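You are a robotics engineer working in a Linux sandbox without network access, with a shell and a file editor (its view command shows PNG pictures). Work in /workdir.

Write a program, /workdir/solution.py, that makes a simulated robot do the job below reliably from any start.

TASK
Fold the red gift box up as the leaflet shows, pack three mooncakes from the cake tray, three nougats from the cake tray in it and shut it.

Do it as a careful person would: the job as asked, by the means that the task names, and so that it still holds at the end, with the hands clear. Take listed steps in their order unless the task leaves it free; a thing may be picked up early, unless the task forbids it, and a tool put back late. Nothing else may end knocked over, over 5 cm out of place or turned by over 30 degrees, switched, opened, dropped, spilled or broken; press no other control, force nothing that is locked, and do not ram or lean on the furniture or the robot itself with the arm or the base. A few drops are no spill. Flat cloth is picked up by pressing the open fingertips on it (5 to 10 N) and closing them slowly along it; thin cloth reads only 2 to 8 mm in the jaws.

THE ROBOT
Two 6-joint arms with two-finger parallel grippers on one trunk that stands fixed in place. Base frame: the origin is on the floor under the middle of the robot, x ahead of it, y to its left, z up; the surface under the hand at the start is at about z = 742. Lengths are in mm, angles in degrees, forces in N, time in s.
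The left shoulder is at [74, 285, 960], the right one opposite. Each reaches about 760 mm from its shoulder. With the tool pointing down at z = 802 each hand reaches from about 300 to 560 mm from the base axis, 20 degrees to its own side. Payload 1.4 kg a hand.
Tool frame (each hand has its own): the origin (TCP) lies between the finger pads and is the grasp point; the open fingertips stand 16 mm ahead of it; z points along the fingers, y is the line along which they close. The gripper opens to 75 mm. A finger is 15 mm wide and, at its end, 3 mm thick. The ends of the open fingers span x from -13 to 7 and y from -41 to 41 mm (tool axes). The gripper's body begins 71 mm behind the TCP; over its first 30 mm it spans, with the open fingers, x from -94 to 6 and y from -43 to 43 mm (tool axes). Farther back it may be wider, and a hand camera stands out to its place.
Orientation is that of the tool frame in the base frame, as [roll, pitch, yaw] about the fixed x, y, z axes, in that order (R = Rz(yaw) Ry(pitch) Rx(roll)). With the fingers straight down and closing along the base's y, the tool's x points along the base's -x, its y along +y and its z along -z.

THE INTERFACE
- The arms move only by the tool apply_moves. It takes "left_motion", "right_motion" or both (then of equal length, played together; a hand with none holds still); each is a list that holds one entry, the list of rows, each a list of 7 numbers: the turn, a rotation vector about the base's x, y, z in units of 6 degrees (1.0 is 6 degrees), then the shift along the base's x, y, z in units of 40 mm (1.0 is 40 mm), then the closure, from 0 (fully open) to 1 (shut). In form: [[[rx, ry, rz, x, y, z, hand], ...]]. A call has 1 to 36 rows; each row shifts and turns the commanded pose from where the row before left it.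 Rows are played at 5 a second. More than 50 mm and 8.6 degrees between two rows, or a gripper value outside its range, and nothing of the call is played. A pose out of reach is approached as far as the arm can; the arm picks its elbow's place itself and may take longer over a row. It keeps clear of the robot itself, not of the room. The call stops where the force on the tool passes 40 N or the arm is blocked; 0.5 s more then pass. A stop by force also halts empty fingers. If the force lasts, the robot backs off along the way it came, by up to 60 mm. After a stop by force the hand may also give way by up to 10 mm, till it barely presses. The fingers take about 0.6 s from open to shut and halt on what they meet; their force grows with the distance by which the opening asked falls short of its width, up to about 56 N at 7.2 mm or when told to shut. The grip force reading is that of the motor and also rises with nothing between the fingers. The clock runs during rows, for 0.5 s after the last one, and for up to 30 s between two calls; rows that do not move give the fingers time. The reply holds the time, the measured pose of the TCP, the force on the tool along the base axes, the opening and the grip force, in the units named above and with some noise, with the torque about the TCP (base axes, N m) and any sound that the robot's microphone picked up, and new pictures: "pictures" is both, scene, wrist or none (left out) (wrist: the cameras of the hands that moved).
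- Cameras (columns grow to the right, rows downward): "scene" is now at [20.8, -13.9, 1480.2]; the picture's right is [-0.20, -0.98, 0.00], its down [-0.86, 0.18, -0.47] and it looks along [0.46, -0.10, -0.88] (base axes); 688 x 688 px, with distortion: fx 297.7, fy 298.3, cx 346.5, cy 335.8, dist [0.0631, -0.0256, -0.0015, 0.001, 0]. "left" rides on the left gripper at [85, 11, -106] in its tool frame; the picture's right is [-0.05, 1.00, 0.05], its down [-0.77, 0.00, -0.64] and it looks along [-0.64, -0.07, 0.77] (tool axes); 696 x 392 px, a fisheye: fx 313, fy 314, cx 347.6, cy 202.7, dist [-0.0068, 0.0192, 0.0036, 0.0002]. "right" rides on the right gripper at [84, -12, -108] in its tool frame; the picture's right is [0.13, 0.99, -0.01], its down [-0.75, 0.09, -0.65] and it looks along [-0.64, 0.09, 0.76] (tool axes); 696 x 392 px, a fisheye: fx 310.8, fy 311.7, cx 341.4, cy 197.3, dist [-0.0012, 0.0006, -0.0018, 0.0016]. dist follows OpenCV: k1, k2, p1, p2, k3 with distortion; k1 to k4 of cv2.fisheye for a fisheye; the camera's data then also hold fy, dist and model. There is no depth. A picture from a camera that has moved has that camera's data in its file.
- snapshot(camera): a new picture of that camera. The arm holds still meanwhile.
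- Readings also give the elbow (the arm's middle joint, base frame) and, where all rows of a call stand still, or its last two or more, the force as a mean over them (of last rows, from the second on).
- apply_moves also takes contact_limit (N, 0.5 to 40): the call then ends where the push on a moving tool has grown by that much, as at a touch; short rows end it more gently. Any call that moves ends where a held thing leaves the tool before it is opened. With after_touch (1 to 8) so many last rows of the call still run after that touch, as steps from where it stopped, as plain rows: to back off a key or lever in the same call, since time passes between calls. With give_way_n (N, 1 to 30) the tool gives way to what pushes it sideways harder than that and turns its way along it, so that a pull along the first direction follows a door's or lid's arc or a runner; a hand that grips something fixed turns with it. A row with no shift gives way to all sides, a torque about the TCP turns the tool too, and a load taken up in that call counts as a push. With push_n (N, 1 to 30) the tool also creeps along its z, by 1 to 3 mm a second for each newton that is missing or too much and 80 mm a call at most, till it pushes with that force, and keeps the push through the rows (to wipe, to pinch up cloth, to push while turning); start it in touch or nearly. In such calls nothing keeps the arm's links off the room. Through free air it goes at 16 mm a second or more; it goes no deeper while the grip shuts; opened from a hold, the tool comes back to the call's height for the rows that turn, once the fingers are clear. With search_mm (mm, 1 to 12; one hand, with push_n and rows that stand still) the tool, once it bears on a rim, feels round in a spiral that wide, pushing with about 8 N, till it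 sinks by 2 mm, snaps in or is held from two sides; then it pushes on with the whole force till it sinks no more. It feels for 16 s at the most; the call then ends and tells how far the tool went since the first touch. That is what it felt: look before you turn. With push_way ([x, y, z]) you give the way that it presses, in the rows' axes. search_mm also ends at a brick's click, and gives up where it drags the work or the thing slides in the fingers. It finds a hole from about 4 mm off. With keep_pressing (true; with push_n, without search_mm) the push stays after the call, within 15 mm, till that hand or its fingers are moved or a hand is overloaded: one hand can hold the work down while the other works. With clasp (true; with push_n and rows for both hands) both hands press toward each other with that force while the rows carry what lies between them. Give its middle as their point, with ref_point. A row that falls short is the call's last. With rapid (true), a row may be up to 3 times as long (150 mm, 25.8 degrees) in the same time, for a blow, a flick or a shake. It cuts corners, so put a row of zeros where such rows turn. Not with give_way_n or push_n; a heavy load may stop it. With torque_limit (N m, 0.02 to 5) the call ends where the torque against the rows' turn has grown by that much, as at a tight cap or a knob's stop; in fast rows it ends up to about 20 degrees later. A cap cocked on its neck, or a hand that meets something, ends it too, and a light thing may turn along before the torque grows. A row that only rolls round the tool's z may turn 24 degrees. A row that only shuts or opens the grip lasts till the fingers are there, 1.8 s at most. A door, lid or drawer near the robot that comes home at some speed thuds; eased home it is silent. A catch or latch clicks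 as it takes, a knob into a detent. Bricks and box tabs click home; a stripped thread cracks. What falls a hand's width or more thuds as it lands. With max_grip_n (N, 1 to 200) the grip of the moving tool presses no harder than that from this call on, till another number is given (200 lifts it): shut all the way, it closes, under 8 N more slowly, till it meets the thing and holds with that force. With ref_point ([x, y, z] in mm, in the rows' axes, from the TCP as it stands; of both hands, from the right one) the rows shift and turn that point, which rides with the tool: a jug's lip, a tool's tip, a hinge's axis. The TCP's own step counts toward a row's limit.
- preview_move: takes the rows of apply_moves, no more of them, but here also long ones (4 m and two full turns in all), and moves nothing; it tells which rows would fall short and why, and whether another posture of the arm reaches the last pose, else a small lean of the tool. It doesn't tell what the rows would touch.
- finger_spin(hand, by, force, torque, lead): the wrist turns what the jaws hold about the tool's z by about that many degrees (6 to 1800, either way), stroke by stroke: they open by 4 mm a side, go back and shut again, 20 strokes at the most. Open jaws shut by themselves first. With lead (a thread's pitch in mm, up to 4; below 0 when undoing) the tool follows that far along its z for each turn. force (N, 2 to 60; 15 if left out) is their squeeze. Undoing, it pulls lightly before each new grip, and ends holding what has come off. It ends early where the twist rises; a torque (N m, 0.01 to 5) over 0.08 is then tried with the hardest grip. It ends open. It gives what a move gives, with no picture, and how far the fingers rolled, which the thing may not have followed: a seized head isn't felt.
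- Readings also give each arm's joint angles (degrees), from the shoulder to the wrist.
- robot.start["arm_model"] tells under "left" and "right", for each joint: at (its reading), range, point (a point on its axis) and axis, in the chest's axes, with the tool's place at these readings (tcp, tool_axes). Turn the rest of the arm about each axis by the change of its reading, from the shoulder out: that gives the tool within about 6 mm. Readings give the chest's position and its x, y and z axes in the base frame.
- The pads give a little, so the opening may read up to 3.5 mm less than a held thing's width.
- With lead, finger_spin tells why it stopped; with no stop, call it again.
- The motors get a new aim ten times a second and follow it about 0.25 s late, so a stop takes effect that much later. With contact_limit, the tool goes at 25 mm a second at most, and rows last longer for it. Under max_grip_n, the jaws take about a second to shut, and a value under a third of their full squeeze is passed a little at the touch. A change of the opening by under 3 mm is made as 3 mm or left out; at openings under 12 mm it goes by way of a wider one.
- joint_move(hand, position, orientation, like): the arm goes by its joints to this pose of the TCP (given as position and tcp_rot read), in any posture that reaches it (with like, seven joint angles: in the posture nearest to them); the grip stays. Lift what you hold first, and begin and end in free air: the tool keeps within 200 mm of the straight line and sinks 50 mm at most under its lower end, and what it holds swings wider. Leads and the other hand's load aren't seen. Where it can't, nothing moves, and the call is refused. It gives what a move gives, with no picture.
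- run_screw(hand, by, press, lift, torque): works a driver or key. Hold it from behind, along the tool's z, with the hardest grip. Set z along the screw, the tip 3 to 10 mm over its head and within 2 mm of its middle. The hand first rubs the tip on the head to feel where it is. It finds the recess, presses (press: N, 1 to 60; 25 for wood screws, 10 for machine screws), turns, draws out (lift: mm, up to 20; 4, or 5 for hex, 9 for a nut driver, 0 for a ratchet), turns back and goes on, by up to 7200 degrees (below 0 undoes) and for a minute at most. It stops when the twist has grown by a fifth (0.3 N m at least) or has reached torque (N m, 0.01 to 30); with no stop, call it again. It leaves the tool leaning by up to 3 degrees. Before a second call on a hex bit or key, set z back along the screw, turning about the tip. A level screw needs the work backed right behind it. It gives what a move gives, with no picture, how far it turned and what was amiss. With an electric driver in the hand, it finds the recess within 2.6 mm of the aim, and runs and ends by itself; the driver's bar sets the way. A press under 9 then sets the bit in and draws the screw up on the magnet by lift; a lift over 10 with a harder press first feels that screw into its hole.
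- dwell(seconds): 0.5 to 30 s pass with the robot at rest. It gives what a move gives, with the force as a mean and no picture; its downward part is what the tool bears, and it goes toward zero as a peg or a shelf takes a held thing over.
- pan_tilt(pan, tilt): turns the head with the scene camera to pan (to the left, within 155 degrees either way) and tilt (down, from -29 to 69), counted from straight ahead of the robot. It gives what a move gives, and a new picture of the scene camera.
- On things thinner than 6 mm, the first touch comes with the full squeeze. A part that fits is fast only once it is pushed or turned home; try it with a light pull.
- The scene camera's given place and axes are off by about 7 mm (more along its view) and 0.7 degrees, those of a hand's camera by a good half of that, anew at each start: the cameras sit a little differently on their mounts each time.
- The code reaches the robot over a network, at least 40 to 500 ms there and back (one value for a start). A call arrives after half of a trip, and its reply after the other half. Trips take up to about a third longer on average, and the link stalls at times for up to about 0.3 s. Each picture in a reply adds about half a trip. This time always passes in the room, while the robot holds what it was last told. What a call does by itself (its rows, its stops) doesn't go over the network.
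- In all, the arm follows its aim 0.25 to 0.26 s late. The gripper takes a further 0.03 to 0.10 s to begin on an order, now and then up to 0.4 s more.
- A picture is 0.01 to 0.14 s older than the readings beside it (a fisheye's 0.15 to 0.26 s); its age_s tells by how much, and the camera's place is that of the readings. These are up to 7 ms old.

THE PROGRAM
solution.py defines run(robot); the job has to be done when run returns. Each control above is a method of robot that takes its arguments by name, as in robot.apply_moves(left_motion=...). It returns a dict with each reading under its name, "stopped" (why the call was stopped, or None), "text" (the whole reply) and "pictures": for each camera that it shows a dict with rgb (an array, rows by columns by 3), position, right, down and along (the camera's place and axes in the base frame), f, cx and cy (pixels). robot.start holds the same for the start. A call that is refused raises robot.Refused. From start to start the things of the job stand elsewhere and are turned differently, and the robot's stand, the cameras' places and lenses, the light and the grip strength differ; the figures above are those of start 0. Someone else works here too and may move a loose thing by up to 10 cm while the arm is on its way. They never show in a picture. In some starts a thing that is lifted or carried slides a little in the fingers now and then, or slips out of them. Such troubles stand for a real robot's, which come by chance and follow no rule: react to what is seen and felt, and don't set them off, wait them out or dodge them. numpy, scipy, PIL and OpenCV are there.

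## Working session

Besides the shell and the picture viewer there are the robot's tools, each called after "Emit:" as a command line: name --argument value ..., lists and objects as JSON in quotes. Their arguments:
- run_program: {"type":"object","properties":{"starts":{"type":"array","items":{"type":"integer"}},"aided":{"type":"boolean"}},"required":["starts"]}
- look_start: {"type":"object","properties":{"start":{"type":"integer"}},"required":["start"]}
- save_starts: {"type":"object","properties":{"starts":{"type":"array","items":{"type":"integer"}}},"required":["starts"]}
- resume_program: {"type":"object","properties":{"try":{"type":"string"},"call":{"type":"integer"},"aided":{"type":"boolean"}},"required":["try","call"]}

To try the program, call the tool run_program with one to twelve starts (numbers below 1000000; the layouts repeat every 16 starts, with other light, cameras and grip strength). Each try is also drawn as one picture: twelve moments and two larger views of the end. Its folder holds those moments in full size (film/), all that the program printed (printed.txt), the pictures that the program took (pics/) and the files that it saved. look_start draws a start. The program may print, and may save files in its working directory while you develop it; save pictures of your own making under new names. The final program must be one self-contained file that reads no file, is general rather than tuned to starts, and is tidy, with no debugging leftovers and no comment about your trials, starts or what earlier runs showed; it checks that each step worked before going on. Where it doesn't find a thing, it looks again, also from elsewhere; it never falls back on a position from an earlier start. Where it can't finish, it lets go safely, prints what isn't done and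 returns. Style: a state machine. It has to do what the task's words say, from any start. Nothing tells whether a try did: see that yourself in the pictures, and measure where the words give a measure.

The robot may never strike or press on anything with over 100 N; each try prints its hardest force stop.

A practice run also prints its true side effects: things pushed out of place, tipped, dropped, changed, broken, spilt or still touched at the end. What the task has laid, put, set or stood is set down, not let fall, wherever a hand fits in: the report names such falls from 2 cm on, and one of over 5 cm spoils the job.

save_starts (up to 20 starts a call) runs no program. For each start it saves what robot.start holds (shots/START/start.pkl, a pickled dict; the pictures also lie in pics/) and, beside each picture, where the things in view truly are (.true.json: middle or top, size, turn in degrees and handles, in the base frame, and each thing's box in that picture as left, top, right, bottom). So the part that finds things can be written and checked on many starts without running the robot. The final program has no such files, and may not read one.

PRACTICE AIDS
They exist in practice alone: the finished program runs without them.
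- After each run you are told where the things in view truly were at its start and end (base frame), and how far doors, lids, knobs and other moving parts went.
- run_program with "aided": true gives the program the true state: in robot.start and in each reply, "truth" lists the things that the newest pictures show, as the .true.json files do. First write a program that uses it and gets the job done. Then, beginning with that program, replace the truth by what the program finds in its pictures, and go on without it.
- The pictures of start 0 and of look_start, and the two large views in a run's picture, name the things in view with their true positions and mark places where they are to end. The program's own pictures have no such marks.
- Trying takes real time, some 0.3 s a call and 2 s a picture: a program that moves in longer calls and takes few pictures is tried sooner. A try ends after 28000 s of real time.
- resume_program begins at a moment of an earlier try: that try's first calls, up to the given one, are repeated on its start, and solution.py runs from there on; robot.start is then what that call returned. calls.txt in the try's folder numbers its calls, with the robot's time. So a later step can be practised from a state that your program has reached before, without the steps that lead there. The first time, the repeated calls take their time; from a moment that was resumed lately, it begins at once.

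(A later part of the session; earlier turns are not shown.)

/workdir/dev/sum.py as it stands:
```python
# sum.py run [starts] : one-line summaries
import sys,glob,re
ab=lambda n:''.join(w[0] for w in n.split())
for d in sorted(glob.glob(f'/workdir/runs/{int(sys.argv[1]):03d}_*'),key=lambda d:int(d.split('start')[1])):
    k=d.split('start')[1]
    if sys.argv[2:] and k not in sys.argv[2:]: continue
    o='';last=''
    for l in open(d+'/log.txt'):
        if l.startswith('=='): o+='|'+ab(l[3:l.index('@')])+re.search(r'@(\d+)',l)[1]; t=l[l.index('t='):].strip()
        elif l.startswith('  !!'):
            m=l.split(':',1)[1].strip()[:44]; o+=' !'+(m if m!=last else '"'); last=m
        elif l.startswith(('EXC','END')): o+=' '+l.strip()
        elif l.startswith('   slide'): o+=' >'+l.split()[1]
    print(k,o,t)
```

Emit:
run_program --starts '[50,57,61,66,52,53,58,59,63,65,72,77]' --aided true

```text
start 50: the program ran to its end; ended at 1935 s after 793 calls; force stops 1, the hardest at 46 N; side effects: none; picture: runs/101_start50/film.png
truly, at the start (base frame, mm): red gift box middle [455.0, 239.0, 738.0], turned 15.0 degrees; mooncake middle [534.0, -30.0, 751.0], turned 173.0 degrees; red gift box inside top [455.0, 241.0, 740.0], turned 15.0 degrees; mooncake middle [472.0, -66.0, 751.0], turned 29.0 degrees; mooncake middle [390.0, -114.0, 751.0], turned 65.0 degrees; nougat middle [563.0, -131.0, 752.0], turned -143.0 degrees; nougat middle [435.0, -199.0, 752.0], turned -169.0 degrees; nougat middle [496.0, -143.0, 752.0], turned -146.0 degrees; cake tray middle [484.0, -113.0, 743.0], turned -62.0 degrees; red gift box left front ear middle [361.0, 98.0, 738.0], turned to -0.0 degrees (shut 90.0, open 0.0); red gift box left side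 middle [332.0, 206.0, 738.0], turned to 0.0 degrees (shut 90.0, open 0.0); red gift box left back ear middle [303.0, 315.0, 738.0], turned to 0.0 degrees (shut 90.0, open 0.0); red gift box front wall middle [485.0, 130.0, 738.0], turned to -0.0 degrees (shut 90.0, open 0.0); red gift box wall top middle [492.0, 101.0, 738.0], turned to -0.0 degrees (shut 90.0, open 0.0); red gift box inner wall middle [500.0, 73.0, 738.0], turned to -0.0 degrees (shut 90.0, open 0.0); red gift box back wall middle [426.0, 349.0, 738.0], turned to -0.0 degrees (shut 90.0, open 0.0)
truly, at the end (base frame, mm): 
truly, parts that move: red gift box left front ear turns from 90 (shut) to 0 (open) degrees: -0 at the start, -0 to 148.2 on the way, 89.6 at the end; red gift box left side turns from 90 (shut) to 0 (open) degrees: 0 at the start, 0 to 120 on the way, 89.7 at the end; red gift box left back ear turns from 90 (shut) to 0 (open) degrees: 0 at the start, 0 to 141 on the way, 89.5 at the end; red gift box front wall turns from 90 (shut) to 0 (open) degrees: -0 at the start, -0 to 93.6 on the way, 89.6 at the end; red gift box wall top turns from 90 (shut) to 0 (open) degrees: -0 at the start, -3.5 to 80.8 on the way, 78.6 at the end; red gift box inner wall turns from 90 (shut) to 0 (open) degrees: -0 at the start, -0.7 to 124.7 on the way, 100.5 at the end; red gift box back wall turns from 90 (shut) to 0 (open) degrees: -0 at the start, -0.1 to 88 on the way, 87.8 at the end; red gift box left lid wing turns from 90 (shut) to 0 (open) degrees: 0 at the start, 0 to 155.6 on the way, 92.5 at the end

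start 57: the program ran to its end; ended at 1640 s after 782 calls; force stops 1, the hardest at 40 N; side effects: none; picture: runs/101_start57/film.png
truly, at the start (base frame, mm): red gift box middle [445.0, 306.0, 733.0], turned 6.0 degrees; mooncake middle [436.0, -98.0, 746.0], turned 127.0 degrees; red gift box inside top [445.0, 308.0, 735.0], turned 6.0 degrees; mooncake middle [357.0, -121.0, 746.0], turned -44.0 degrees; mooncake middle [509.0, -75.0, 746.0], turned 124.0 degrees; nougat middle [409.0, 7.0, 747.0], turned 69.0 degrees; nougat middle [342.0, -28.0, 747.0], turned 80.0 degrees; nougat middle [520.0, 20.0, 747.0], turned -72.0 degrees; red gift box left front ear middle [329.0, 182.0, 733.0], turned to -0.0 degrees (shut 90.0, open 0.0); red gift box left side middle [318.0, 294.0, 733.0], turned to 0.0 degrees (shut 90.0, open 0.0); red gift box front wall middle [456.0, 194.0, 733.0], turned to -0.0 degrees (shut 90.0, open 0.0); red gift box wall top middle [459.0, 164.0, 733.0], turned to -0.0 degrees (shut 90.0, open 0.0); red gift box inner wall middle [462.0, 135.0, 733.0], turned to 0.0 degrees (shut 90.0, open 0.0); red gift box left back ear middle [307.0, 406.0, 733.0], turned to 0.0 degrees (shut 90.0, open 0.0); red gift box back wall middle [434.0, 419.0, 733.0], turned to -0.0 degrees (shut 90.0, open 0.0); red gift box right front ear middle [584.0, 207.0, 733.0], turned to -0.0 degrees (shut 90.0, open 0.0)
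truly, at the end (base frame, mm): 
truly, parts that move: red gift box left front ear turns from 90 (shut) to 0 (open) degrees: -0 at the start, -3.6 to 137.1 on the way, 89.6 at the end; red gift box left side turns from 90 (shut) to 0 (open) degrees: 0 at the start, 0 to 136.3 on the way, 89.7 at the end; red gift box front wall turns from 90 (shut) to 0 (open) degrees: -0 at the start, -0 to 93.8 on the way, 89.6 at the end; red gift box wall top turns from 90 (shut) to 0 (open) degrees: -0 at the start, -1 to 80.7 on the way, 79.8 at the end; red gift box inner wall turns from 90 (shut) to 0 (open) degrees: 0 at the start, -0.6 to 121.2 on the way, 99.3 at the end; red gift box left back ear turns from 90 (shut) to 0 (open) degrees: 0 at the start, -3.6 to 139.6 on the way, 89.5 at the end; red gift box back wall turns from 90 (shut) to 0 (open) degrees: -0 at the start, -0 to 87.9 on the way, 87.8 at the end; red gift box right front ear turns from 90 (shut) to 0 (open) degrees: -0 at the start, -4.3 to 137.8 on the way, 80.7 at the end

start 61: the program ran to its end; ended at 1842 s after 773 calls; force stops 2, the hardest at 48 N; side effects: none; picture: runs/101_start61/film.png
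truly, at the start (base frame, mm): red gift box middle [337.0, 107.0, 747.0], turned -4.0 degrees; mooncake middle [420.0, -296.0, 759.0], turned 152.0 degrees; red gift box inside top [337.0, 109.0, 748.0], turned -4.0 degrees; mooncake middle [400.0, -202.0, 759.0], turned 96.0 degrees; mooncake middle [360.0, -268.0, 759.0], turned -112.0 degrees; nougat middle [518.0, -353.0, 758.0], turned 167.0 degrees; nougat middle [482.0, -230.0, 758.0], turned -148.0 degrees; nougat middle [545.0, -259.0, 758.0], turned 141.0 degrees; red gift box front wall middle [328.0, -6.0, 747.0], turned to -0.0 degrees (shut 90.0, open 0.0); red gift box left front ear middle [200.0, 5.0, 747.0], turned to -0.0 degrees (shut 90.0, open 0.0); red gift box wall top middle [326.0, -35.0, 747.0], turned to -0.0 degrees (shut 90.0, open 0.0); red gift box inner wall middle [324.0, -65.0, 747.0], turned to -0.0 degrees (shut 90.0, open 0.0); red gift box left side middle [209.0, 117.0, 747.0], turned to 0.0 degrees (shut 90.0, open 0.0); red gift box right front ear middle [456.0, -15.0, 747.0], turned to 0.0 degrees (shut 90.0, open 0.0); red gift box right side middle [464.0, 98.0, 747.0], turned to 0.0 degrees (shut 90.0, open 0.0); red gift box back wall middle [345.0, 220.0, 747.0], turned to -0.0 degrees (shut 90.0, open 0.0)
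truly, at the end (base frame, mm): 
truly, parts that move: red gift box front wall turns from 90 (shut) to 0 (open) degrees: -0 at the start, -0 to 93.9 on the way, 89.5 at the end; red gift box left front ear turns from 90 (shut) to 0 (open) degrees: -0 at the start, -3.9 to 136.2 on the way, 89.6 at the end; red gift box wall top turns from 90 (shut) to 0 (open) degrees: -0 at the start, -0 to 81.6 on the way, 81.4 at the end; red gift box inner wall turns from 90 (shut) to 0 (open) degrees: -0 at the start, -1.1 to 121.6 on the way, 97.8 at the end; red gift box left side turns from 90 (shut) to 0 (open) degrees: 0 at the start, 0 to 136.5 on the way, 89.5 at the end; red gift box right front ear turns from 90 (shut) to 0 (open) degrees: 0 at the start, -3.5 to 148 on the way, 89.6 at the end; red gift box right side turns from 90 (shut) to 0 (open) degrees: 0 at the start, 0 to 136.3 on the way, 89.5 at the end; red gift box back wall turns from 90 (shut) to 0 (open) degrees: -0 at the start, -0.1 to 89.9 on the way, 89.9 at the end

start 66: the program ran to its end; ended at 1657 s after 733 calls; force stops 0; side effects: none; picture: runs/101_start66/film.png
truly, at the start (base frame, mm): red gift box middle [455.0, 239.0, 738.0], turned 15.0 degrees; mooncake middle [534.0, -30.0, 751.0], turned 173.0 degrees; red gift box inside top [455.0, 241.0, 740.0], turned 15.0 degrees; mooncake middle [472.0, -66.0, 751.0], turned 29.0 degrees; mooncake middle [390.0, -114.0, 751.0], turned 65.0 degrees; nougat middle [563.0, -131.0, 752.0], turned -143.0 degrees; nougat middle [435.0, -199.0, 752.0], turned -169.0 degrees; nougat middle [496.0, -143.0, 752.0], turned -146.0 degrees; red gift box left side middle [332.0, 206.0, 738.0], turned to 0.0 degrees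 (shut 90.0, open 0.0); red gift box left front ear middle [361.0, 98.0, 738.0], turned to -0.0 degrees (shut 90.0, open 0.0); red gift box left back ear middle [303.0, 315.0, 738.0], turned to 0.0 degrees (shut 90.0, open 0.0); red gift box front wall middle [485.0, 130.0, 738.0], turned to -0.0 degrees (shut 90.0, open 0.0); red gift box wall top middle [492.0, 101.0, 738.0], turned to -0.0 degrees (shut 90.0, open 0.0); red gift box inner wall middle [500.0, 73.0, 738.0], turned to -0.0 degrees (shut 90.0, open 0.0); red gift box back wall middle [426.0, 349.0, 738.0], turned to -0.0 degrees (shut 90.0, open 0.0); red gift box left lid wing middle [284.0, 426.0, 738.0], turned to 0.0 degrees (shut 90.0, open 0.0)
truly, at the end (base frame, mm): 
truly, parts that move: red gift box left side turns from 90 (shut) to 0 (open) degrees: 0 at the start, 0 to 129.5 on the way, 89.7 at the end; red gift box left front ear turns from 90 (shut) to 0 (open) degrees: -0 at the start, -0 to 136.8 on the way, 89.6 at the end; red gift box left back ear turns from 90 (shut) to 0 (open) degrees: 0 at the start, 0 to 138.7 on the way, 89.5 at the end; red gift box front wall turns from 90 (shut) to 0 (open) degrees: -0 at the start, -0 to 95.8 on the way, 89.6 at the end; red gift box wall top turns from 90 (shut) to 0 (open) degrees: -0 at the start, -0.5 to 79.8 on the way, 79.1 at the end; red gift box inner wall turns from 90 (shut) to 0 (open) degrees: -0 at the start, -0.5 to 110.1 on the way, 100 at the end; red gift box back wall turns from 90 (shut) to 0 (open) degrees: -0 at the start, -0.1 to 90.5 on the way, 87.6 at the end; red gift box left lid wing turns from 90 (shut) to 0 (open) degrees: 0 at the start, 0 to 159 on the way, 94.2 at the end

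start 52: the program ran to its end; ended at 1608 s after 924 calls; force stops 0; side effects: none; picture: runs/101_start52/film.png
truly, at the start (base frame, mm): red gift box middle [476.0, 291.0, 751.0], turned 27.0 degrees; mooncake middle [488.0, 0.0, 765.0], turned 160.0 degrees; red gift box inside top [476.0, 292.0, 753.0], turned 27.0 degrees; mooncake middle [582.0, 12.0, 765.0], turned -34.0 degrees; mooncake middle [385.0, 14.0, 765.0], turned 105.0 degrees; nougat middle [403.0, -85.0, 764.0], turned 63.0 degrees; nougat middle [503.0, -77.0, 764.0], turned 35.0 degrees; nougat middle [583.0, -97.0, 764.0], turned -152.0 degrees; red gift box left side middle [362.0, 233.0, 751.0], turned to 0.0 degrees (shut 90.0, open 0.0); red gift box left front ear middle [413.0, 133.0, 751.0], turned to -0.0 degrees (shut 90.0, open 0.0); red gift box left back ear middle [311.0, 333.0, 751.0], turned to 0.0 degrees (shut 90.0, open 0.0); red gift box front wall middle [528.0, 190.0, 751.0], turned to -0.0 degrees (shut 90.0, open 0.0); red gift box wall top middle [541.0, 163.0, 751.0], turned to -0.0 degrees (shut 90.0, open 0.0); red gift box inner wall middle [554.0, 137.0, 751.0], turned to 0.0 degrees (shut 90.0, open 0.0); red gift box back wall middle [425.0, 392.0, 751.0], turned to -0.0 degrees (shut 90.0, open 0.0); cake tray middle [494.0, -37.0, 756.0], turned -93.0 degrees
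truly, at the end (base frame, mm): 
truly, parts that move: red gift box left side turns from 90 (shut) to 0 (open) degrees: 0 at the start, 0 to 131.6 on the way, 89.7 at the end; red gift box left front ear turns from 90 (shut) to 0 (open) degrees: -0 at the start, -0 to 140.1 on the way, 89.6 at the end; red gift box left back ear turns from 90 (shut) to 0 (open) degrees: 0 at the start, 0 to 140.6 on the way, 89.5 at the end; red gift box front wall turns from 90 (shut) to 0 (open) degrees: -0 at the start, -0 to 93.2 on the way, 89.6 at the end; red gift box wall top turns from 90 (shut) to 0 (open) degrees: -0 at the start, -0.7 to 80 on the way, 79.6 at the end; red gift box inner wall turns from 90 (shut) to 0 (open) degrees: 0 at the start, -0.8 to 122 on the way, 99.5 at the end; red gift box back wall turns from 90 (shut) to 0 (open) degrees: -0 at the start, -0 to 87.8 on the way, 87.8 at the end; red gift box lid flap turns from 90 (shut) to 0 (open) degrees: 0 at the start, 0 to 137 on the way, 85.3 at the end

start 53: the program ran to its end; ended at 1915 s after 843 calls; force stops 0; side effects: none; picture: runs/101_start53/film.png
truly, at the start (base frame, mm): red gift box middle [379.0, 260.0, 747.0], turned 18.0 degrees; mooncake middle [483.0, -72.0, 759.0], turned -155.0 degrees; red gift box inside top [379.0, 262.0, 748.0], turned 18.0 degrees; mooncake middle [331.0, -15.0, 759.0], turned -87.0 degrees; mooncake middle [392.0, 13.0, 759.0], turned -72.0 degrees; nougat middle [346.0, -89.0, 759.0], turned -74.0 degrees; nougat middle [420.0, -83.0, 759.0], turned -156.0 degrees; nougat middle [488.0, 0.0, 759.0], turned -15.0 degrees; red gift box left front ear middle [293.0, 114.0, 747.0], turned to -0.0 degrees (shut 90.0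, open 0.0); red gift box left side middle [258.0, 220.0, 747.0], turned to 0.0 degrees (shut 90.0, open 0.0); red gift box front wall middle [415.0, 153.0, 747.0], turned to -0.0 degrees (shut 90.0, open 0.0); red gift box wall top middle [424.0, 124.0, 747.0], turned to -0.0 degrees (shut 90.0, open 0.0); red gift box inner wall middle [433.0, 97.0, 747.0], turned to -0.0 degrees (shut 90.0, open 0.0); red gift box left back ear middle [223.0, 327.0, 747.0], turned to 0.0 degrees (shut 90.0, open 0.0); cake tray middle [414.0, -50.0, 751.0], turned 96.0 degrees; red gift box back wall middle [344.0, 368.0, 747.0], turned to -0.0 degrees (shut 90.0, open 0.0)
truly, at the end (base frame, mm): red gift box middle [426.0, 226.0, 747.0], turned -9.0 degrees
truly, parts that move: red gift box left front ear turns from 90 (shut) to 0 (open) degrees: -0 at the start, -0 to 138 on the way, 89.6 at the end; red gift box left side turns from 90 (shut) to 0 (open) degrees: 0 at the start, 0 to 131.6 on the way, 89.6 at the end; red gift box front wall turns from 90 (shut) to 0 (open) degrees: -0 at the start, -0 to 94.1 on the way, 89.5 at the end; red gift box wall top turns from 90 (shut) to 0 (open) degrees: -0 at the start, -0.2 to 82.8 on the way, 82.2 at the end; red gift box inner wall turns from 90 (shut) to 0 (open) degrees: -0 at the start, -1.6 to 121.8 on the way, 97 at the end; red gift box left back ear turns from 90 (shut) to 0 (open) degrees: 0 at the start, 0 to 141.2 on the way, 89.4 at the end; red gift box back wall turns from 90 (shut) to 0 (open) degrees: -0 at the start, -1.2 to 88.8 on the way, 87.3 at the end; red gift box lid flap turns from 90 (shut) to 0 (open) degrees: -0 at the start, -0 to 140.4 on the way, 90.5 at the end

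start 58: the program ran to its end; ended at 1459 s after 717 calls; force stops 0; side effects: none; picture: runs/101_start58/film.png
truly, at the start (base frame, mm): red gift box middle [415.0, 233.0, 734.0], turned -10.0 degrees; mooncake middle [451.0, -131.0, 746.0], turned 131.0 degrees; red gift box inside top [416.0, 235.0, 735.0], turned -10.0 degrees; mooncake middle [532.0, -129.0, 746.0], turned -103.0 degrees; mooncake middle [324.0, -192.0, 746.0], turned -1.0 degrees; nougat middle [414.0, -199.0, 747.0], turned 136.0 degrees; nougat middle [362.0, -130.0, 747.0], turned -172.0 degrees; nougat middle [491.0, -221.0, 747.0], turned 3.0 degrees; red gift box left front ear middle [270.0, 144.0, 734.0], turned to -0.0 degrees (shut 90.0, open 0.0); red gift box wall top middle [391.0, 92.0, 734.0], turned to -0.0 degrees (shut 90.0, open 0.0); red gift box inner wall middle [386.0, 63.0, 734.0], turned to 0.0 degrees (shut 90.0, open 0.0); red gift box front wall middle [396.0, 122.0, 734.0], turned to -0.0 degrees (shut 90.0, open 0.0); red gift box left side middle [289.0, 255.0, 734.0], turned to 0.0 degrees (shut 90.0, open 0.0); red gift box right front ear middle [522.0, 101.0, 734.0], turned to -0.0 degrees (shut 90.0, open 0.0); cake tray middle [433.0, -165.0, 738.0], turned -100.0 degrees; red gift box right side middle [542.0, 211.0, 734.0], turned to 0.0 degrees (shut 90.0, open 0.0)
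truly, at the end (base frame, mm): 
truly, parts that move: red gift box left front ear turns from 90 (shut) to 0 (open) degrees: -0 at the start, -4.1 to 135 on the way, 89.6 at the end; red gift box wall top turns from 90 (shut) to 0 (open) degrees: -0 at the start, -0.2 to 80.5 on the way, 79.8 at the end; red gift box inner wall turns from 90 (shut) to 0 (open) degrees: 0 at the start, -0.2 to 119.9 on the way, 99.3 at the end; red gift box front wall turns from 90 (shut) to 0 (open) degrees: -0 at the start, -0 to 94.1 on the way, 89.6 at the end; red gift box left side turns from 90 (shut) to 0 (open) degrees: 0 at the start, 0 to 136.6 on the way, 89.7 at the end; red gift box right front ear turns from 90 (shut) to 0 (open) degrees: -0 at the start, -1.7 to 146.9 on the way, 89.6 at the end; red gift box right side turns from 90 (shut) to 0 (open) degrees: 0 at the start, 0 to 135.2 on the way, 89.7 at the end; red gift box left lid wing turns from 90 (shut) to 0 (open) degrees: 0 at the start, 0 to 155.8 on the way, 92.4 at the end

start 59: the program ran to its end; ended at 1843 s after 827 calls; force stops 0; side effects: gift tray was pushed out of place; picture: runs/101_start59/film.png
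truly, at the start (base frame, mm): red gift box middle [393.0, 360.0, 751.0], turned 4.0 degrees; mooncake middle [362.0, -99.0, 764.0], turned -88.0 degrees; red gift box inside top [393.0, 362.0, 752.0], turned 4.0 degrees; mooncake middle [480.0, 5.0, 764.0], turned 105.0 degrees; mooncake middle [487.0, -102.0, 764.0], turned -98.0 degrees; nougat middle [416.0, -40.0, 764.0], turned -150.0 degrees; nougat middle [409.0, -169.0, 764.0], turned -180.0 degrees; nougat middle [540.0, -51.0, 764.0], turned 157.0 degrees; red gift box left front ear middle [273.0, 239.0, 751.0], turned to -0.0 degrees (shut 90.0, open 0.0); red gift box inner wall middle [405.0, 188.0, 751.0], turned to -0.0 degrees (shut 90.0, open 0.0); red gift box wall top middle [403.0, 218.0, 751.0], turned to -0.0 degrees (shut 90.0, open 0.0); red gift box front wall middle [401.0, 247.0, 751.0], turned to -0.0 degrees (shut 90.0, open 0.0); red gift box left side middle [265.0, 351.0, 751.0], turned to 0.0 degrees (shut 90.0, open 0.0); red gift box right front ear middle [529.0, 257.0, 751.0], turned to 0.0 degrees (shut 90.0, open 0.0); red gift box left back ear middle [257.0, 464.0, 751.0], turned to 0.0 degrees (shut 90.0, open 0.0); cake tray middle [453.0, -71.0, 755.0], turned -48.0 degrees
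truly, at the end (base frame, mm): red gift box left back ear middle [378.0, 325.0, 778.0], turned to 89.5 degrees (shut 90.0, open 0.0)
truly, parts that move: red gift box left front ear turns from 90 (shut) to 0 (open) degrees: -0 at the start, -5.7 to 135.3 on the way, 89.6 at the end; red gift box inner wall turns from 90 (shut) to 0 (open) degrees: -0 at the start, -1 to 122.9 on the way, 99.5 at the end; red gift box wall top turns from 90 (shut) to 0 (open) degrees: -0 at the start, -0 to 80.3 on the way, 79.6 at the end; red gift box front wall turns from 90 (shut) to 0 (open) degrees: -0 at the start, -0 to 93.1 on the way, 89.6 at the end; red gift box left side turns from 90 (shut) to 0 (open) degrees: 0 at the start, 0 to 137.4 on the way, 89.6 at the end; red gift box right front ear turns from 90 (shut) to 0 (open) degrees: 0 at the start, -4.7 to 137.4 on the way, 80.6 at the end; red gift box left back ear turns from 90 (shut) to 0 (open) degrees: 0 at the start, -5.7 to 140.3 on the way, 89.5 at the end; red gift box left lid wing turns from 90 (shut) to 0 (open) degrees: 0 at the start, 0 to 156.8 on the way, 93.2 at the end

start 63: the program ran to its end; ended at 1476 s after 734 calls; force stops 1, the hardest at 40 N; side effects: none; picture: runs/101_start63/film.png
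truly, at the start (base frame, mm): red gift box middle [513.0, 56.0, 734.0], turned -35.0 degrees; mooncake middle [395.0, -256.0, 746.0], turned 137.0 degrees; red gift box inside top [514.0, 57.0, 736.0], turned -35.0 degrees; mooncake middle [506.0, -275.0, 746.0], turned 38.0 degrees; mooncake middle [473.0, -356.0, 746.0], turned 100.0 degrees; nougat middle [399.0, -432.0, 746.0], turned -78.0 degrees; nougat middle [406.0, -333.0, 746.0], turned 14.0 degrees; nougat middle [483.0, -443.0, 746.0], turned -22.0 degrees; red gift box left front ear middle [344.0, 36.0, 734.0], turned to -0.0 degrees (shut 90.0, open 0.0); red gift box left side middle [408.0, 129.0, 734.0], turned to 0.0 degrees (shut 90.0, open 0.0); red gift box inner wall middle [415.0, -86.0, 734.0], turned to -0.0 degrees (shut 90.0, open 0.0); red gift box wall top middle [432.0, -62.0, 734.0], turned to -0.0 degrees (shut 90.0, open 0.0); red gift box front wall middle [449.0, -37.0, 734.0], turned to -0.0 degrees (shut 90.0, open 0.0); red gift box left back ear middle [472.0, 221.0, 734.0], turned to 0.0 degrees (shut 90.0, open 0.0); red gift box right front ear middle [554.0, -110.0, 734.0], turned to 0.0 degrees (shut 90.0, open 0.0); red gift box back wall middle [578.0, 149.0, 734.0], turned to -0.0 degrees (shut 90.0, open 0.0)
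truly, at the end (base frame, mm): 
truly, parts that move: red gift box left front ear turns from 90 (shut) to 0 (open) degrees: -0 at the start, -0 to 143.9 on the way, 89.6 at the end; red gift box left side turns from 90 (shut) to 0 (open) degrees: 0 at the start, 0 to 129.9 on the way, 89.5 at the end; red gift box inner wall turns from 90 (shut) to 0 (open) degrees: -0 at the start, -1.5 to 121.6 on the way, 96.9 at the end; red gift box wall top turns from 90 (shut) to 0 (open) degrees: -0 at the start, -0.7 to 83.1 on the way, 82.3 at the end; red gift box front wall turns from 90 (shut) to 0 (open) degrees: -0 at the start, -0 to 94.6 on the way, 89.5 at the end; red gift box left back ear turns from 90 (shut) to 0 (open) degrees: 0 at the start, 0 to 139.2 on the way, 89.6 at the end; red gift box right front ear turns from 90 (shut) to 0 (open) degrees: 0 at the start, -1.2 to 151.4 on the way, 89.6 at the end; red gift box back wall turns from 90 (shut) to 0 (open) degrees: -0 at the start, -0.1 to 90 on the way, 90 at the end

start 65: the program ran to its end; ended at 1870 s after 840 calls; force stops 0; side effects: none; picture: runs/101_start65/film.png
truly, at the start (base frame, mm): red gift box middle [413.0, 233.0, 745.0], turned 19.0 degrees; mooncake middle [613.0, -84.0, 757.0], turned -177.0 degrees; red gift box inside top [412.0, 234.0, 746.0], turned 19.0 degrees; mooncake middle [491.0, -69.0, 757.0], turned 30.0 degrees; mooncake middle [554.0, -17.0, 757.0], turned -10.0 degrees; nougat middle [530.0, -161.0, 757.0], turned -153.0 degrees; nougat middle [466.0, -217.0, 757.0], turned 30.0 degrees; nougat middle [429.0, -140.0, 757.0], turned -101.0 degrees; red gift box left side middle [291.0, 192.0, 745.0], turned to 0.0 degrees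 (shut 90.0, open 0.0); red gift box left front ear middle [328.0, 85.0, 745.0], turned to -0.0 degrees (shut 90.0, open 0.0); red gift box front wall middle [449.0, 125.0, 745.0], turned to -0.0 degrees (shut 90.0, open 0.0); red gift box wall top middle [459.0, 97.0, 745.0], turned to -0.0 degrees (shut 90.0, open 0.0); red gift box inner wall middle [468.0, 69.0, 745.0], turned to -0.0 degrees (shut 90.0, open 0.0); red gift box left back ear middle [256.0, 298.0, 745.0], turned to 0.0 degrees (shut 90.0, open 0.0); red gift box back wall middle [377.0, 340.0, 745.0], turned to -0.0 degrees (shut 90.0, open 0.0); red gift box right side middle [534.0, 274.0, 745.0], turned to 0.0 degrees (shut 90.0, open 0.0)
truly, at the end (base frame, mm): 
truly, parts that move: red gift box left side turns from 90 (shut) to 0 (open) degrees: 0 at the start, 0 to 136.9 on the way, 89.7 at the end; red gift box left front ear turns from 90 (shut) to 0 (open) degrees: -0 at the start, -4.7 to 141.2 on the way, 89.6 at the end; red gift box front wall turns from 90 (shut) to 0 (open) degrees: -0 at the start, -0 to 92.8 on the way, 89.6 at the end; red gift box wall top turns from 90 (shut) to 0 (open) degrees: -0 at the start, -0.6 to 79.7 on the way, 79.2 at the end; red gift box inner wall turns from 90 (shut) to 0 (open) degrees: -0 at the start, -0.7 to 122.9 on the way, 99.9 at the end; red gift box left back ear turns from 90 (shut) to 0 (open) degrees: 0 at the start, -4.6 to 138.7 on the way, 89.5 at the end; red gift box back wall turns from 90 (shut) to 0 (open) degrees: -0 at the start, -0 to 90 on the way, 87.7 at the end; red gift box right side turns from 90 (shut) to 0 (open) degrees: 0 at the start, 0 to 135.7 on the way, 89.7 at the end

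start 72: the program ran to its end; ended at 1624 s after 753 calls; force stops 0; side effects: gift tray was pushed out of place; picture: runs/101_start72/film.png
truly, at the start (base frame, mm): red gift box middle [284.0, 386.0, 743.0], turned 5.0 degrees; mooncake middle [400.0, -38.0, 756.0], turned 130.0 degrees; red gift box inside top [284.0, 388.0, 744.0], turned 5.0 degrees; mooncake middle [338.0, -94.0, 756.0], turned -64.0 degrees; mooncake middle [419.0, 53.0, 756.0], turned 132.0 degrees; nougat middle [351.0, 23.0, 755.0], turned -23.0 degrees; nougat middle [470.0, -24.0, 755.0], turned 133.0 degrees; nougat middle [277.0, -24.0, 755.0], turned 50.0 degrees; red gift box wall top middle [296.0, 243.0, 743.0], turned to -0.0 degrees (shut 90.0, open 0.0); red gift box front wall middle [293.0, 273.0, 743.0], turned to -0.0 degrees (shut 90.0, open 0.0); red gift box inner wall middle [298.0, 214.0, 743.0], turned to -0.0 degrees (shut 90.0, open 0.0); red gift box right front ear middle [421.0, 285.0, 743.0], turned to 0.0 degrees (shut 90.0, open 0.0); red gift box left front ear middle [166.0, 263.0, 743.0], turned to -0.0 degrees (shut 90.0, open 0.0); red gift box right side middle [411.0, 397.0, 743.0], turned to 0.0 degrees (shut 90.0, open 0.0); red gift box left side middle [156.0, 375.0, 743.0], turned to 0.0 degrees (shut 90.0, open 0.0); red gift box back wall middle [274.0, 499.0, 743.0], turned to -0.0 degrees (shut 90.0, open 0.0)
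truly, at the end (base frame, mm): red gift box left back ear middle [327.0, 351.0, 770.0], turned to 89.5 degrees (shut 90.0, open 0.0); red gift box back wall middle [400.0, 352.0, 770.0], turned to 87.7 degrees (shut 90.0, open 0.0); red gift box left lid wing middle [299.0, 274.0, 773.0], turned to 90.9 degrees (shut 90.0, open 0.0); red gift box left side middle [294.0, 270.0, 770.0], turned to 89.6 degrees (shut 90.0, open 0.0)
truly, parts that move: red gift box wall top turns from 90 (shut) to 0 (open) degrees: -0 at the start, -0 to 84.9 on the way, 83.1 at the end; red gift box front wall turns from 90 (shut) to 0 (open) degrees: -0 at the start, -0 to 91.7 on the way, 89.5 at the end; red gift box inner wall turns from 90 (shut) to 0 (open) degrees: -0 at the start, -1.1 to 123.1 on the way, 96 at the end; red gift box right front ear turns from 90 (shut) to 0 (open) degrees: 0 at the start, -2.9 to 138.3 on the way, 89.6 at the end; red gift box left front ear turns from 90 (shut) to 0 (open) degrees: -0 at the start, -2.7 to 137.4 on the way, 89.6 at the end; red gift box right side turns from 90 (shut) to 0 (open) degrees: 0 at the start, 0 to 135.9 on the way, 89.6 at the end; red gift box left side turns from 90 (shut) to 0 (open) degrees: 0 at the start, 0 to 135.8 on the way, 89.6 at the end; red gift box back wall turns from 90 (shut) to 0 (open) degrees: -0 at the start, -0.1 to 88.7 on the way, 87.7 at the end

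start 77: the program ran to its end; ended at 1602 s after 735 calls; force stops 0; side effects: none; picture: runs/101_start77/film.png
truly, at the start (base frame, mm): red gift box middle [336.0, 107.0, 747.0], turned -4.0 degrees; mooncake middle [421.0, -296.0, 759.0], turned 152.0 degrees; red gift box inside top [337.0, 109.0, 748.0], turned -4.0 degrees; mooncake middle [400.0, -202.0, 759.0], turned 96.0 degrees; mooncake middle [360.0, -268.0, 759.0], turned -112.0 degrees; nougat middle [518.0, -353.0, 758.0], turned 167.0 degrees; nougat middle [482.0, -229.0, 758.0], turned -148.0 degrees; nougat middle [546.0, -259.0, 758.0], turned 141.0 degrees; red gift box front wall middle [328.0, -6.0, 747.0], turned to -0.0 degrees (shut 90.0, open 0.0); red gift box wall top middle [326.0, -35.0, 747.0], turned to -0.0 degrees (shut 90.0, open 0.0); red gift box left front ear middle [200.0, 5.0, 747.0], turned to -0.0 degrees (shut 90.0, open 0.0); red gift box inner wall middle [324.0, -65.0, 747.0], turned to -0.0 degrees (shut 90.0, open 0.0); red gift box left side middle [209.0, 117.0, 747.0], turned to 0.0 degrees (shut 90.0, open 0.0); red gift box right front ear middle [456.0, -14.0, 747.0], turned to 0.0 degrees (shut 90.0, open 0.0); red gift box right side middle [464.0, 98.0, 747.0], turned to 0.0 degrees (shut 90.0, open 0.0); red gift box back wall middle [345.0, 220.0, 747.0], turned to -0.0 degrees (shut 90.0, open 0.0)
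truly, at the end (base frame, mm): 
truly, parts that move: red gift box front wall turns from 90 (shut) to 0 (open) degrees: -0 at the start, -0 to 93.8 on the way, 89.5 at the end; red gift box wall top turns from 90 (shut) to 0 (open) degrees: -0 at the start, -0.1 to 82.8 on the way, 82.6 at the end; red gift box left front ear turns from 90 (shut) to 0 (open) degrees: -0 at the start, -3.4 to 143 on the way, 89.6 at the end; red gift box inner wall turns from 90 (shut) to 0 (open) degrees: -0 at the start, -1.1 to 115.2 on the way, 96.5 at the end; red gift box left side turns from 90 (shut) to 0 (open) degrees: 0 at the start, 0 to 136.3 on the way, 89.5 at the end; red gift box right front ear turns from 90 (shut) to 0 (open) degrees: 0 at the start, -3.6 to 145.9 on the way, 89.6 at the end; red gift box right side turns from 90 (shut) to 0 (open) degrees: 0 at the start, 0 to 136.3 on the way, 89.5 at the end; red gift box back wall turns from 90 (shut) to 0 (open) degrees: -0 at the start, -0.1 to 90 on the way, 90 at the end
```

```bash
cd /workdir && python dev/sum.py 101 | sed -E 's/\|(tc|pc)[0-9]+/./g'
```

```text
50 |fb27|ft30|ct50 >(460,0,16)|rs98 >(380,30,14)|rs147|te169|te190|te211|te231|rf267 !stopped in row 1 (right hand): the force on |rf332|r339 >(400,-90,18)|rf412 >(460,-120,19) !a hand fell short of its goal|cl462|r469 >(420,-30,17)|cl517|cl549 >(400,30,-15)|rb590|fc593............|sl746|cb766|cb769|rt786|rt788|cl792 END done|e793 t=1935 cpu=132
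52 |fb27|ft30|ct49 >(460,30,27)|rs98 >(420,30,27)|rs146|te166|te187|te206 >(380,0,-0)|te242|rf274|rf316 >(420,-90,7)|cl365|cl396|cl430 >(400,0,-15)|rb469|fc472 !the fingers did not close on the cake.|r493.|sc520.|sc558.|sc596.|sc633.|sc659.......|fc724.|sc759.|sc785......|sl877|cb897|cb900|rt917|rt919|cl923 END done|e924 t=1608 cpu=128
53 |fb27|ft30|ct49 >(440,0,17)|rs96 >(340,0,15)|rs142 >(420,0,17)|te176|te197|te217|te237 >(380,30,-15)|rf287|rf346 >(360,-60,-15)|cl392 >(320,-30,-16) !a hand fell short of its goal|cl406 !"|r410|r421 >(420,-30,15)|cl471|cl502 >(400,30,-15)|rb543|fc546.....|sc623.|sc659.|sc685........|sl796|cb815|cb818|rt836|rt838|cl842 END done|e843 t=1915 cpu=156
57 |fb27|ft30|ct49 >(460,0,6)|rs92|rs125 >(340,180,-1)|rs174 >(440,0,4)|te210|te231|te251|te271 >(360,0,7) !stopped in row 18 (left hand): the force on |rf297|r304|rf337|rf380 >(400,-90,7)|cl432|cl465|cl498 >(400,30,7)|rb535|fc538........... !the cake has slipped out.|r656|fc659.|sc685..|sl735|cb755|cb758|rt775|rt777|cl781 END done|e782 t=1640 cpu=179
58 |fb27|ft30|ct49 >(400,60,-10)|rs97 >(340,0,-9)|rs143 >(420,30,-12)|te175 >(380,0,-9)|te210|te229|te249|rf280|rf327 >(460,-60,15)|cl371|cl402|cl432 >(400,0,-15)|rb471|fc474...... !the fingers did not close on the cake.|r554.|sc581......|sl670|cb689|cb692|rt710|rt712|cl716 END done|e717 t=1459 cpu=172
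59 |fb27|ft30 !the tray is not in sight|ct44|r51|ct70 >(440,30,5)|rs117|rs144 >(320,60,8)|rs192 >(420,30,10)|te227|te248|te267|te287 >(360,30,7)|rf337|rf371|rf411 >(440,-90,7)|cl454|cl486|cl516 >(380,30,-15)|rb556|fc559............|sl718|cb739|cb742 !the tray is not where it was|rt746|r753 !"|rt758|r765 !"|rt770|r777 !"|rt782|r789|rt810|rt826 END stuck !return tray, check lid|e827 t=1843 cpu=210
61 |fb27|ft30|ct46 >(380,0,-3)|rs90|rs115 >(340,120,-4)|rs163|te183|te203|te224|te244 >(360,0,-3)|rf292 !stopped in row 2 (left hand): the force on t|rf339|r346 !stopped in row 1 (right hand): the force on |rf372|r379 >(380,-90,-2)|cl423 >(360,0,-1)|cl469|cl500 >(380,0,-1)|rb536|fc539........... !stopped in row 4 (right hand): the held thin.|r662|fc665.|sc691..|sl745|cb748|rt766|rt768|cl772 END done|e773 t=1842 cpu=196
63 |fb27|ft30|rs62 >(400,30,-38)|rs111|te132|te152 >(480,60,-39)|te189|te209|rf243|rf277|rf334 >(400,-30,-34)|cl378|cl413|cl430 >(480,-30,15) !stopped in row 16 (left hand): the force on |cl440|r447 >(480,-30,15)|cl495|cl530 >(400,30,-15)|rb571|fc574............|sl729|cl733 END done|e734 t=1476 cpu=140
65 |fb27|ft30|ct49|rs82 >(460,30,20)|rs131 >(360,30,22)|rs176 >(420,0,20)|te210|te232|te252|te271 >(360,-30,20)|rf322|rf356|rf396 >(480,-30,20)|cl439 >(480,-60,18)|cl486|cl520|cl551 >(400,30,-15)|rb594|fc597............|sl757|cb777|cb780|rt797 !the tray is not where it was|rt801|r808 !the tray is not in sight|rt813|r820 !"|rt825|r832|rt835|cl839 END done|e840 t=1870 cpu=153
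66 |fb27|ft30|ct48 >(480,0,16)|rs95 >(420,150,14)|rs143|te164|te186|te205 >(420,-30,18)|te239 >(380,-30,-0)|rf290|rf353 >(420,-90,7)|cl404|cl439|cl470 >(400,0,8)|rb508|rb533|fc536............|sl685|cb706|cb709|rt726|rt728|cl732 END done|e733 t=1657 cpu=136
72 |fb27|ft30|ct48 >(360,60,6) >(400,60,15)|rs107 >(320,60,11)|rs156 >(380,60,8)|te193|te214|te235|te254|rf288|rf334 >(320,-30,8) >(320,-30,-15)|cl393|cl426|cl459 >(380,30,0)|rb500|fc503............|sl659|cb678|cb681 !the tray is not in sight|rt685|r692 !the tray is not where it was|rt697|r704 !"|rt709|r716 !"|rt721|r728 !"|rt733|r740 !"|rt745|r752 END stuck !return tray, check lid|e753 t=1624 cpu=244
77 |fb27|ft30|ct48 >(380,0,-4)|rs89 >(340,150,-2)|rs131 >(380,0,-2)|te164|te184|te204|te225|te244|rf274|rf326 >(360,-30,-6)|cl367|cl384 >(420,-30,15)|cl432|cl460 >(400,30,12)|rb497|fc500........... !stopped in row 1 (right hand): the held thin.|r622|fc625.|sc651..|sl706|cb709|rt728|rt730|cl734 END done|e735 t=1602 cpu=213
```

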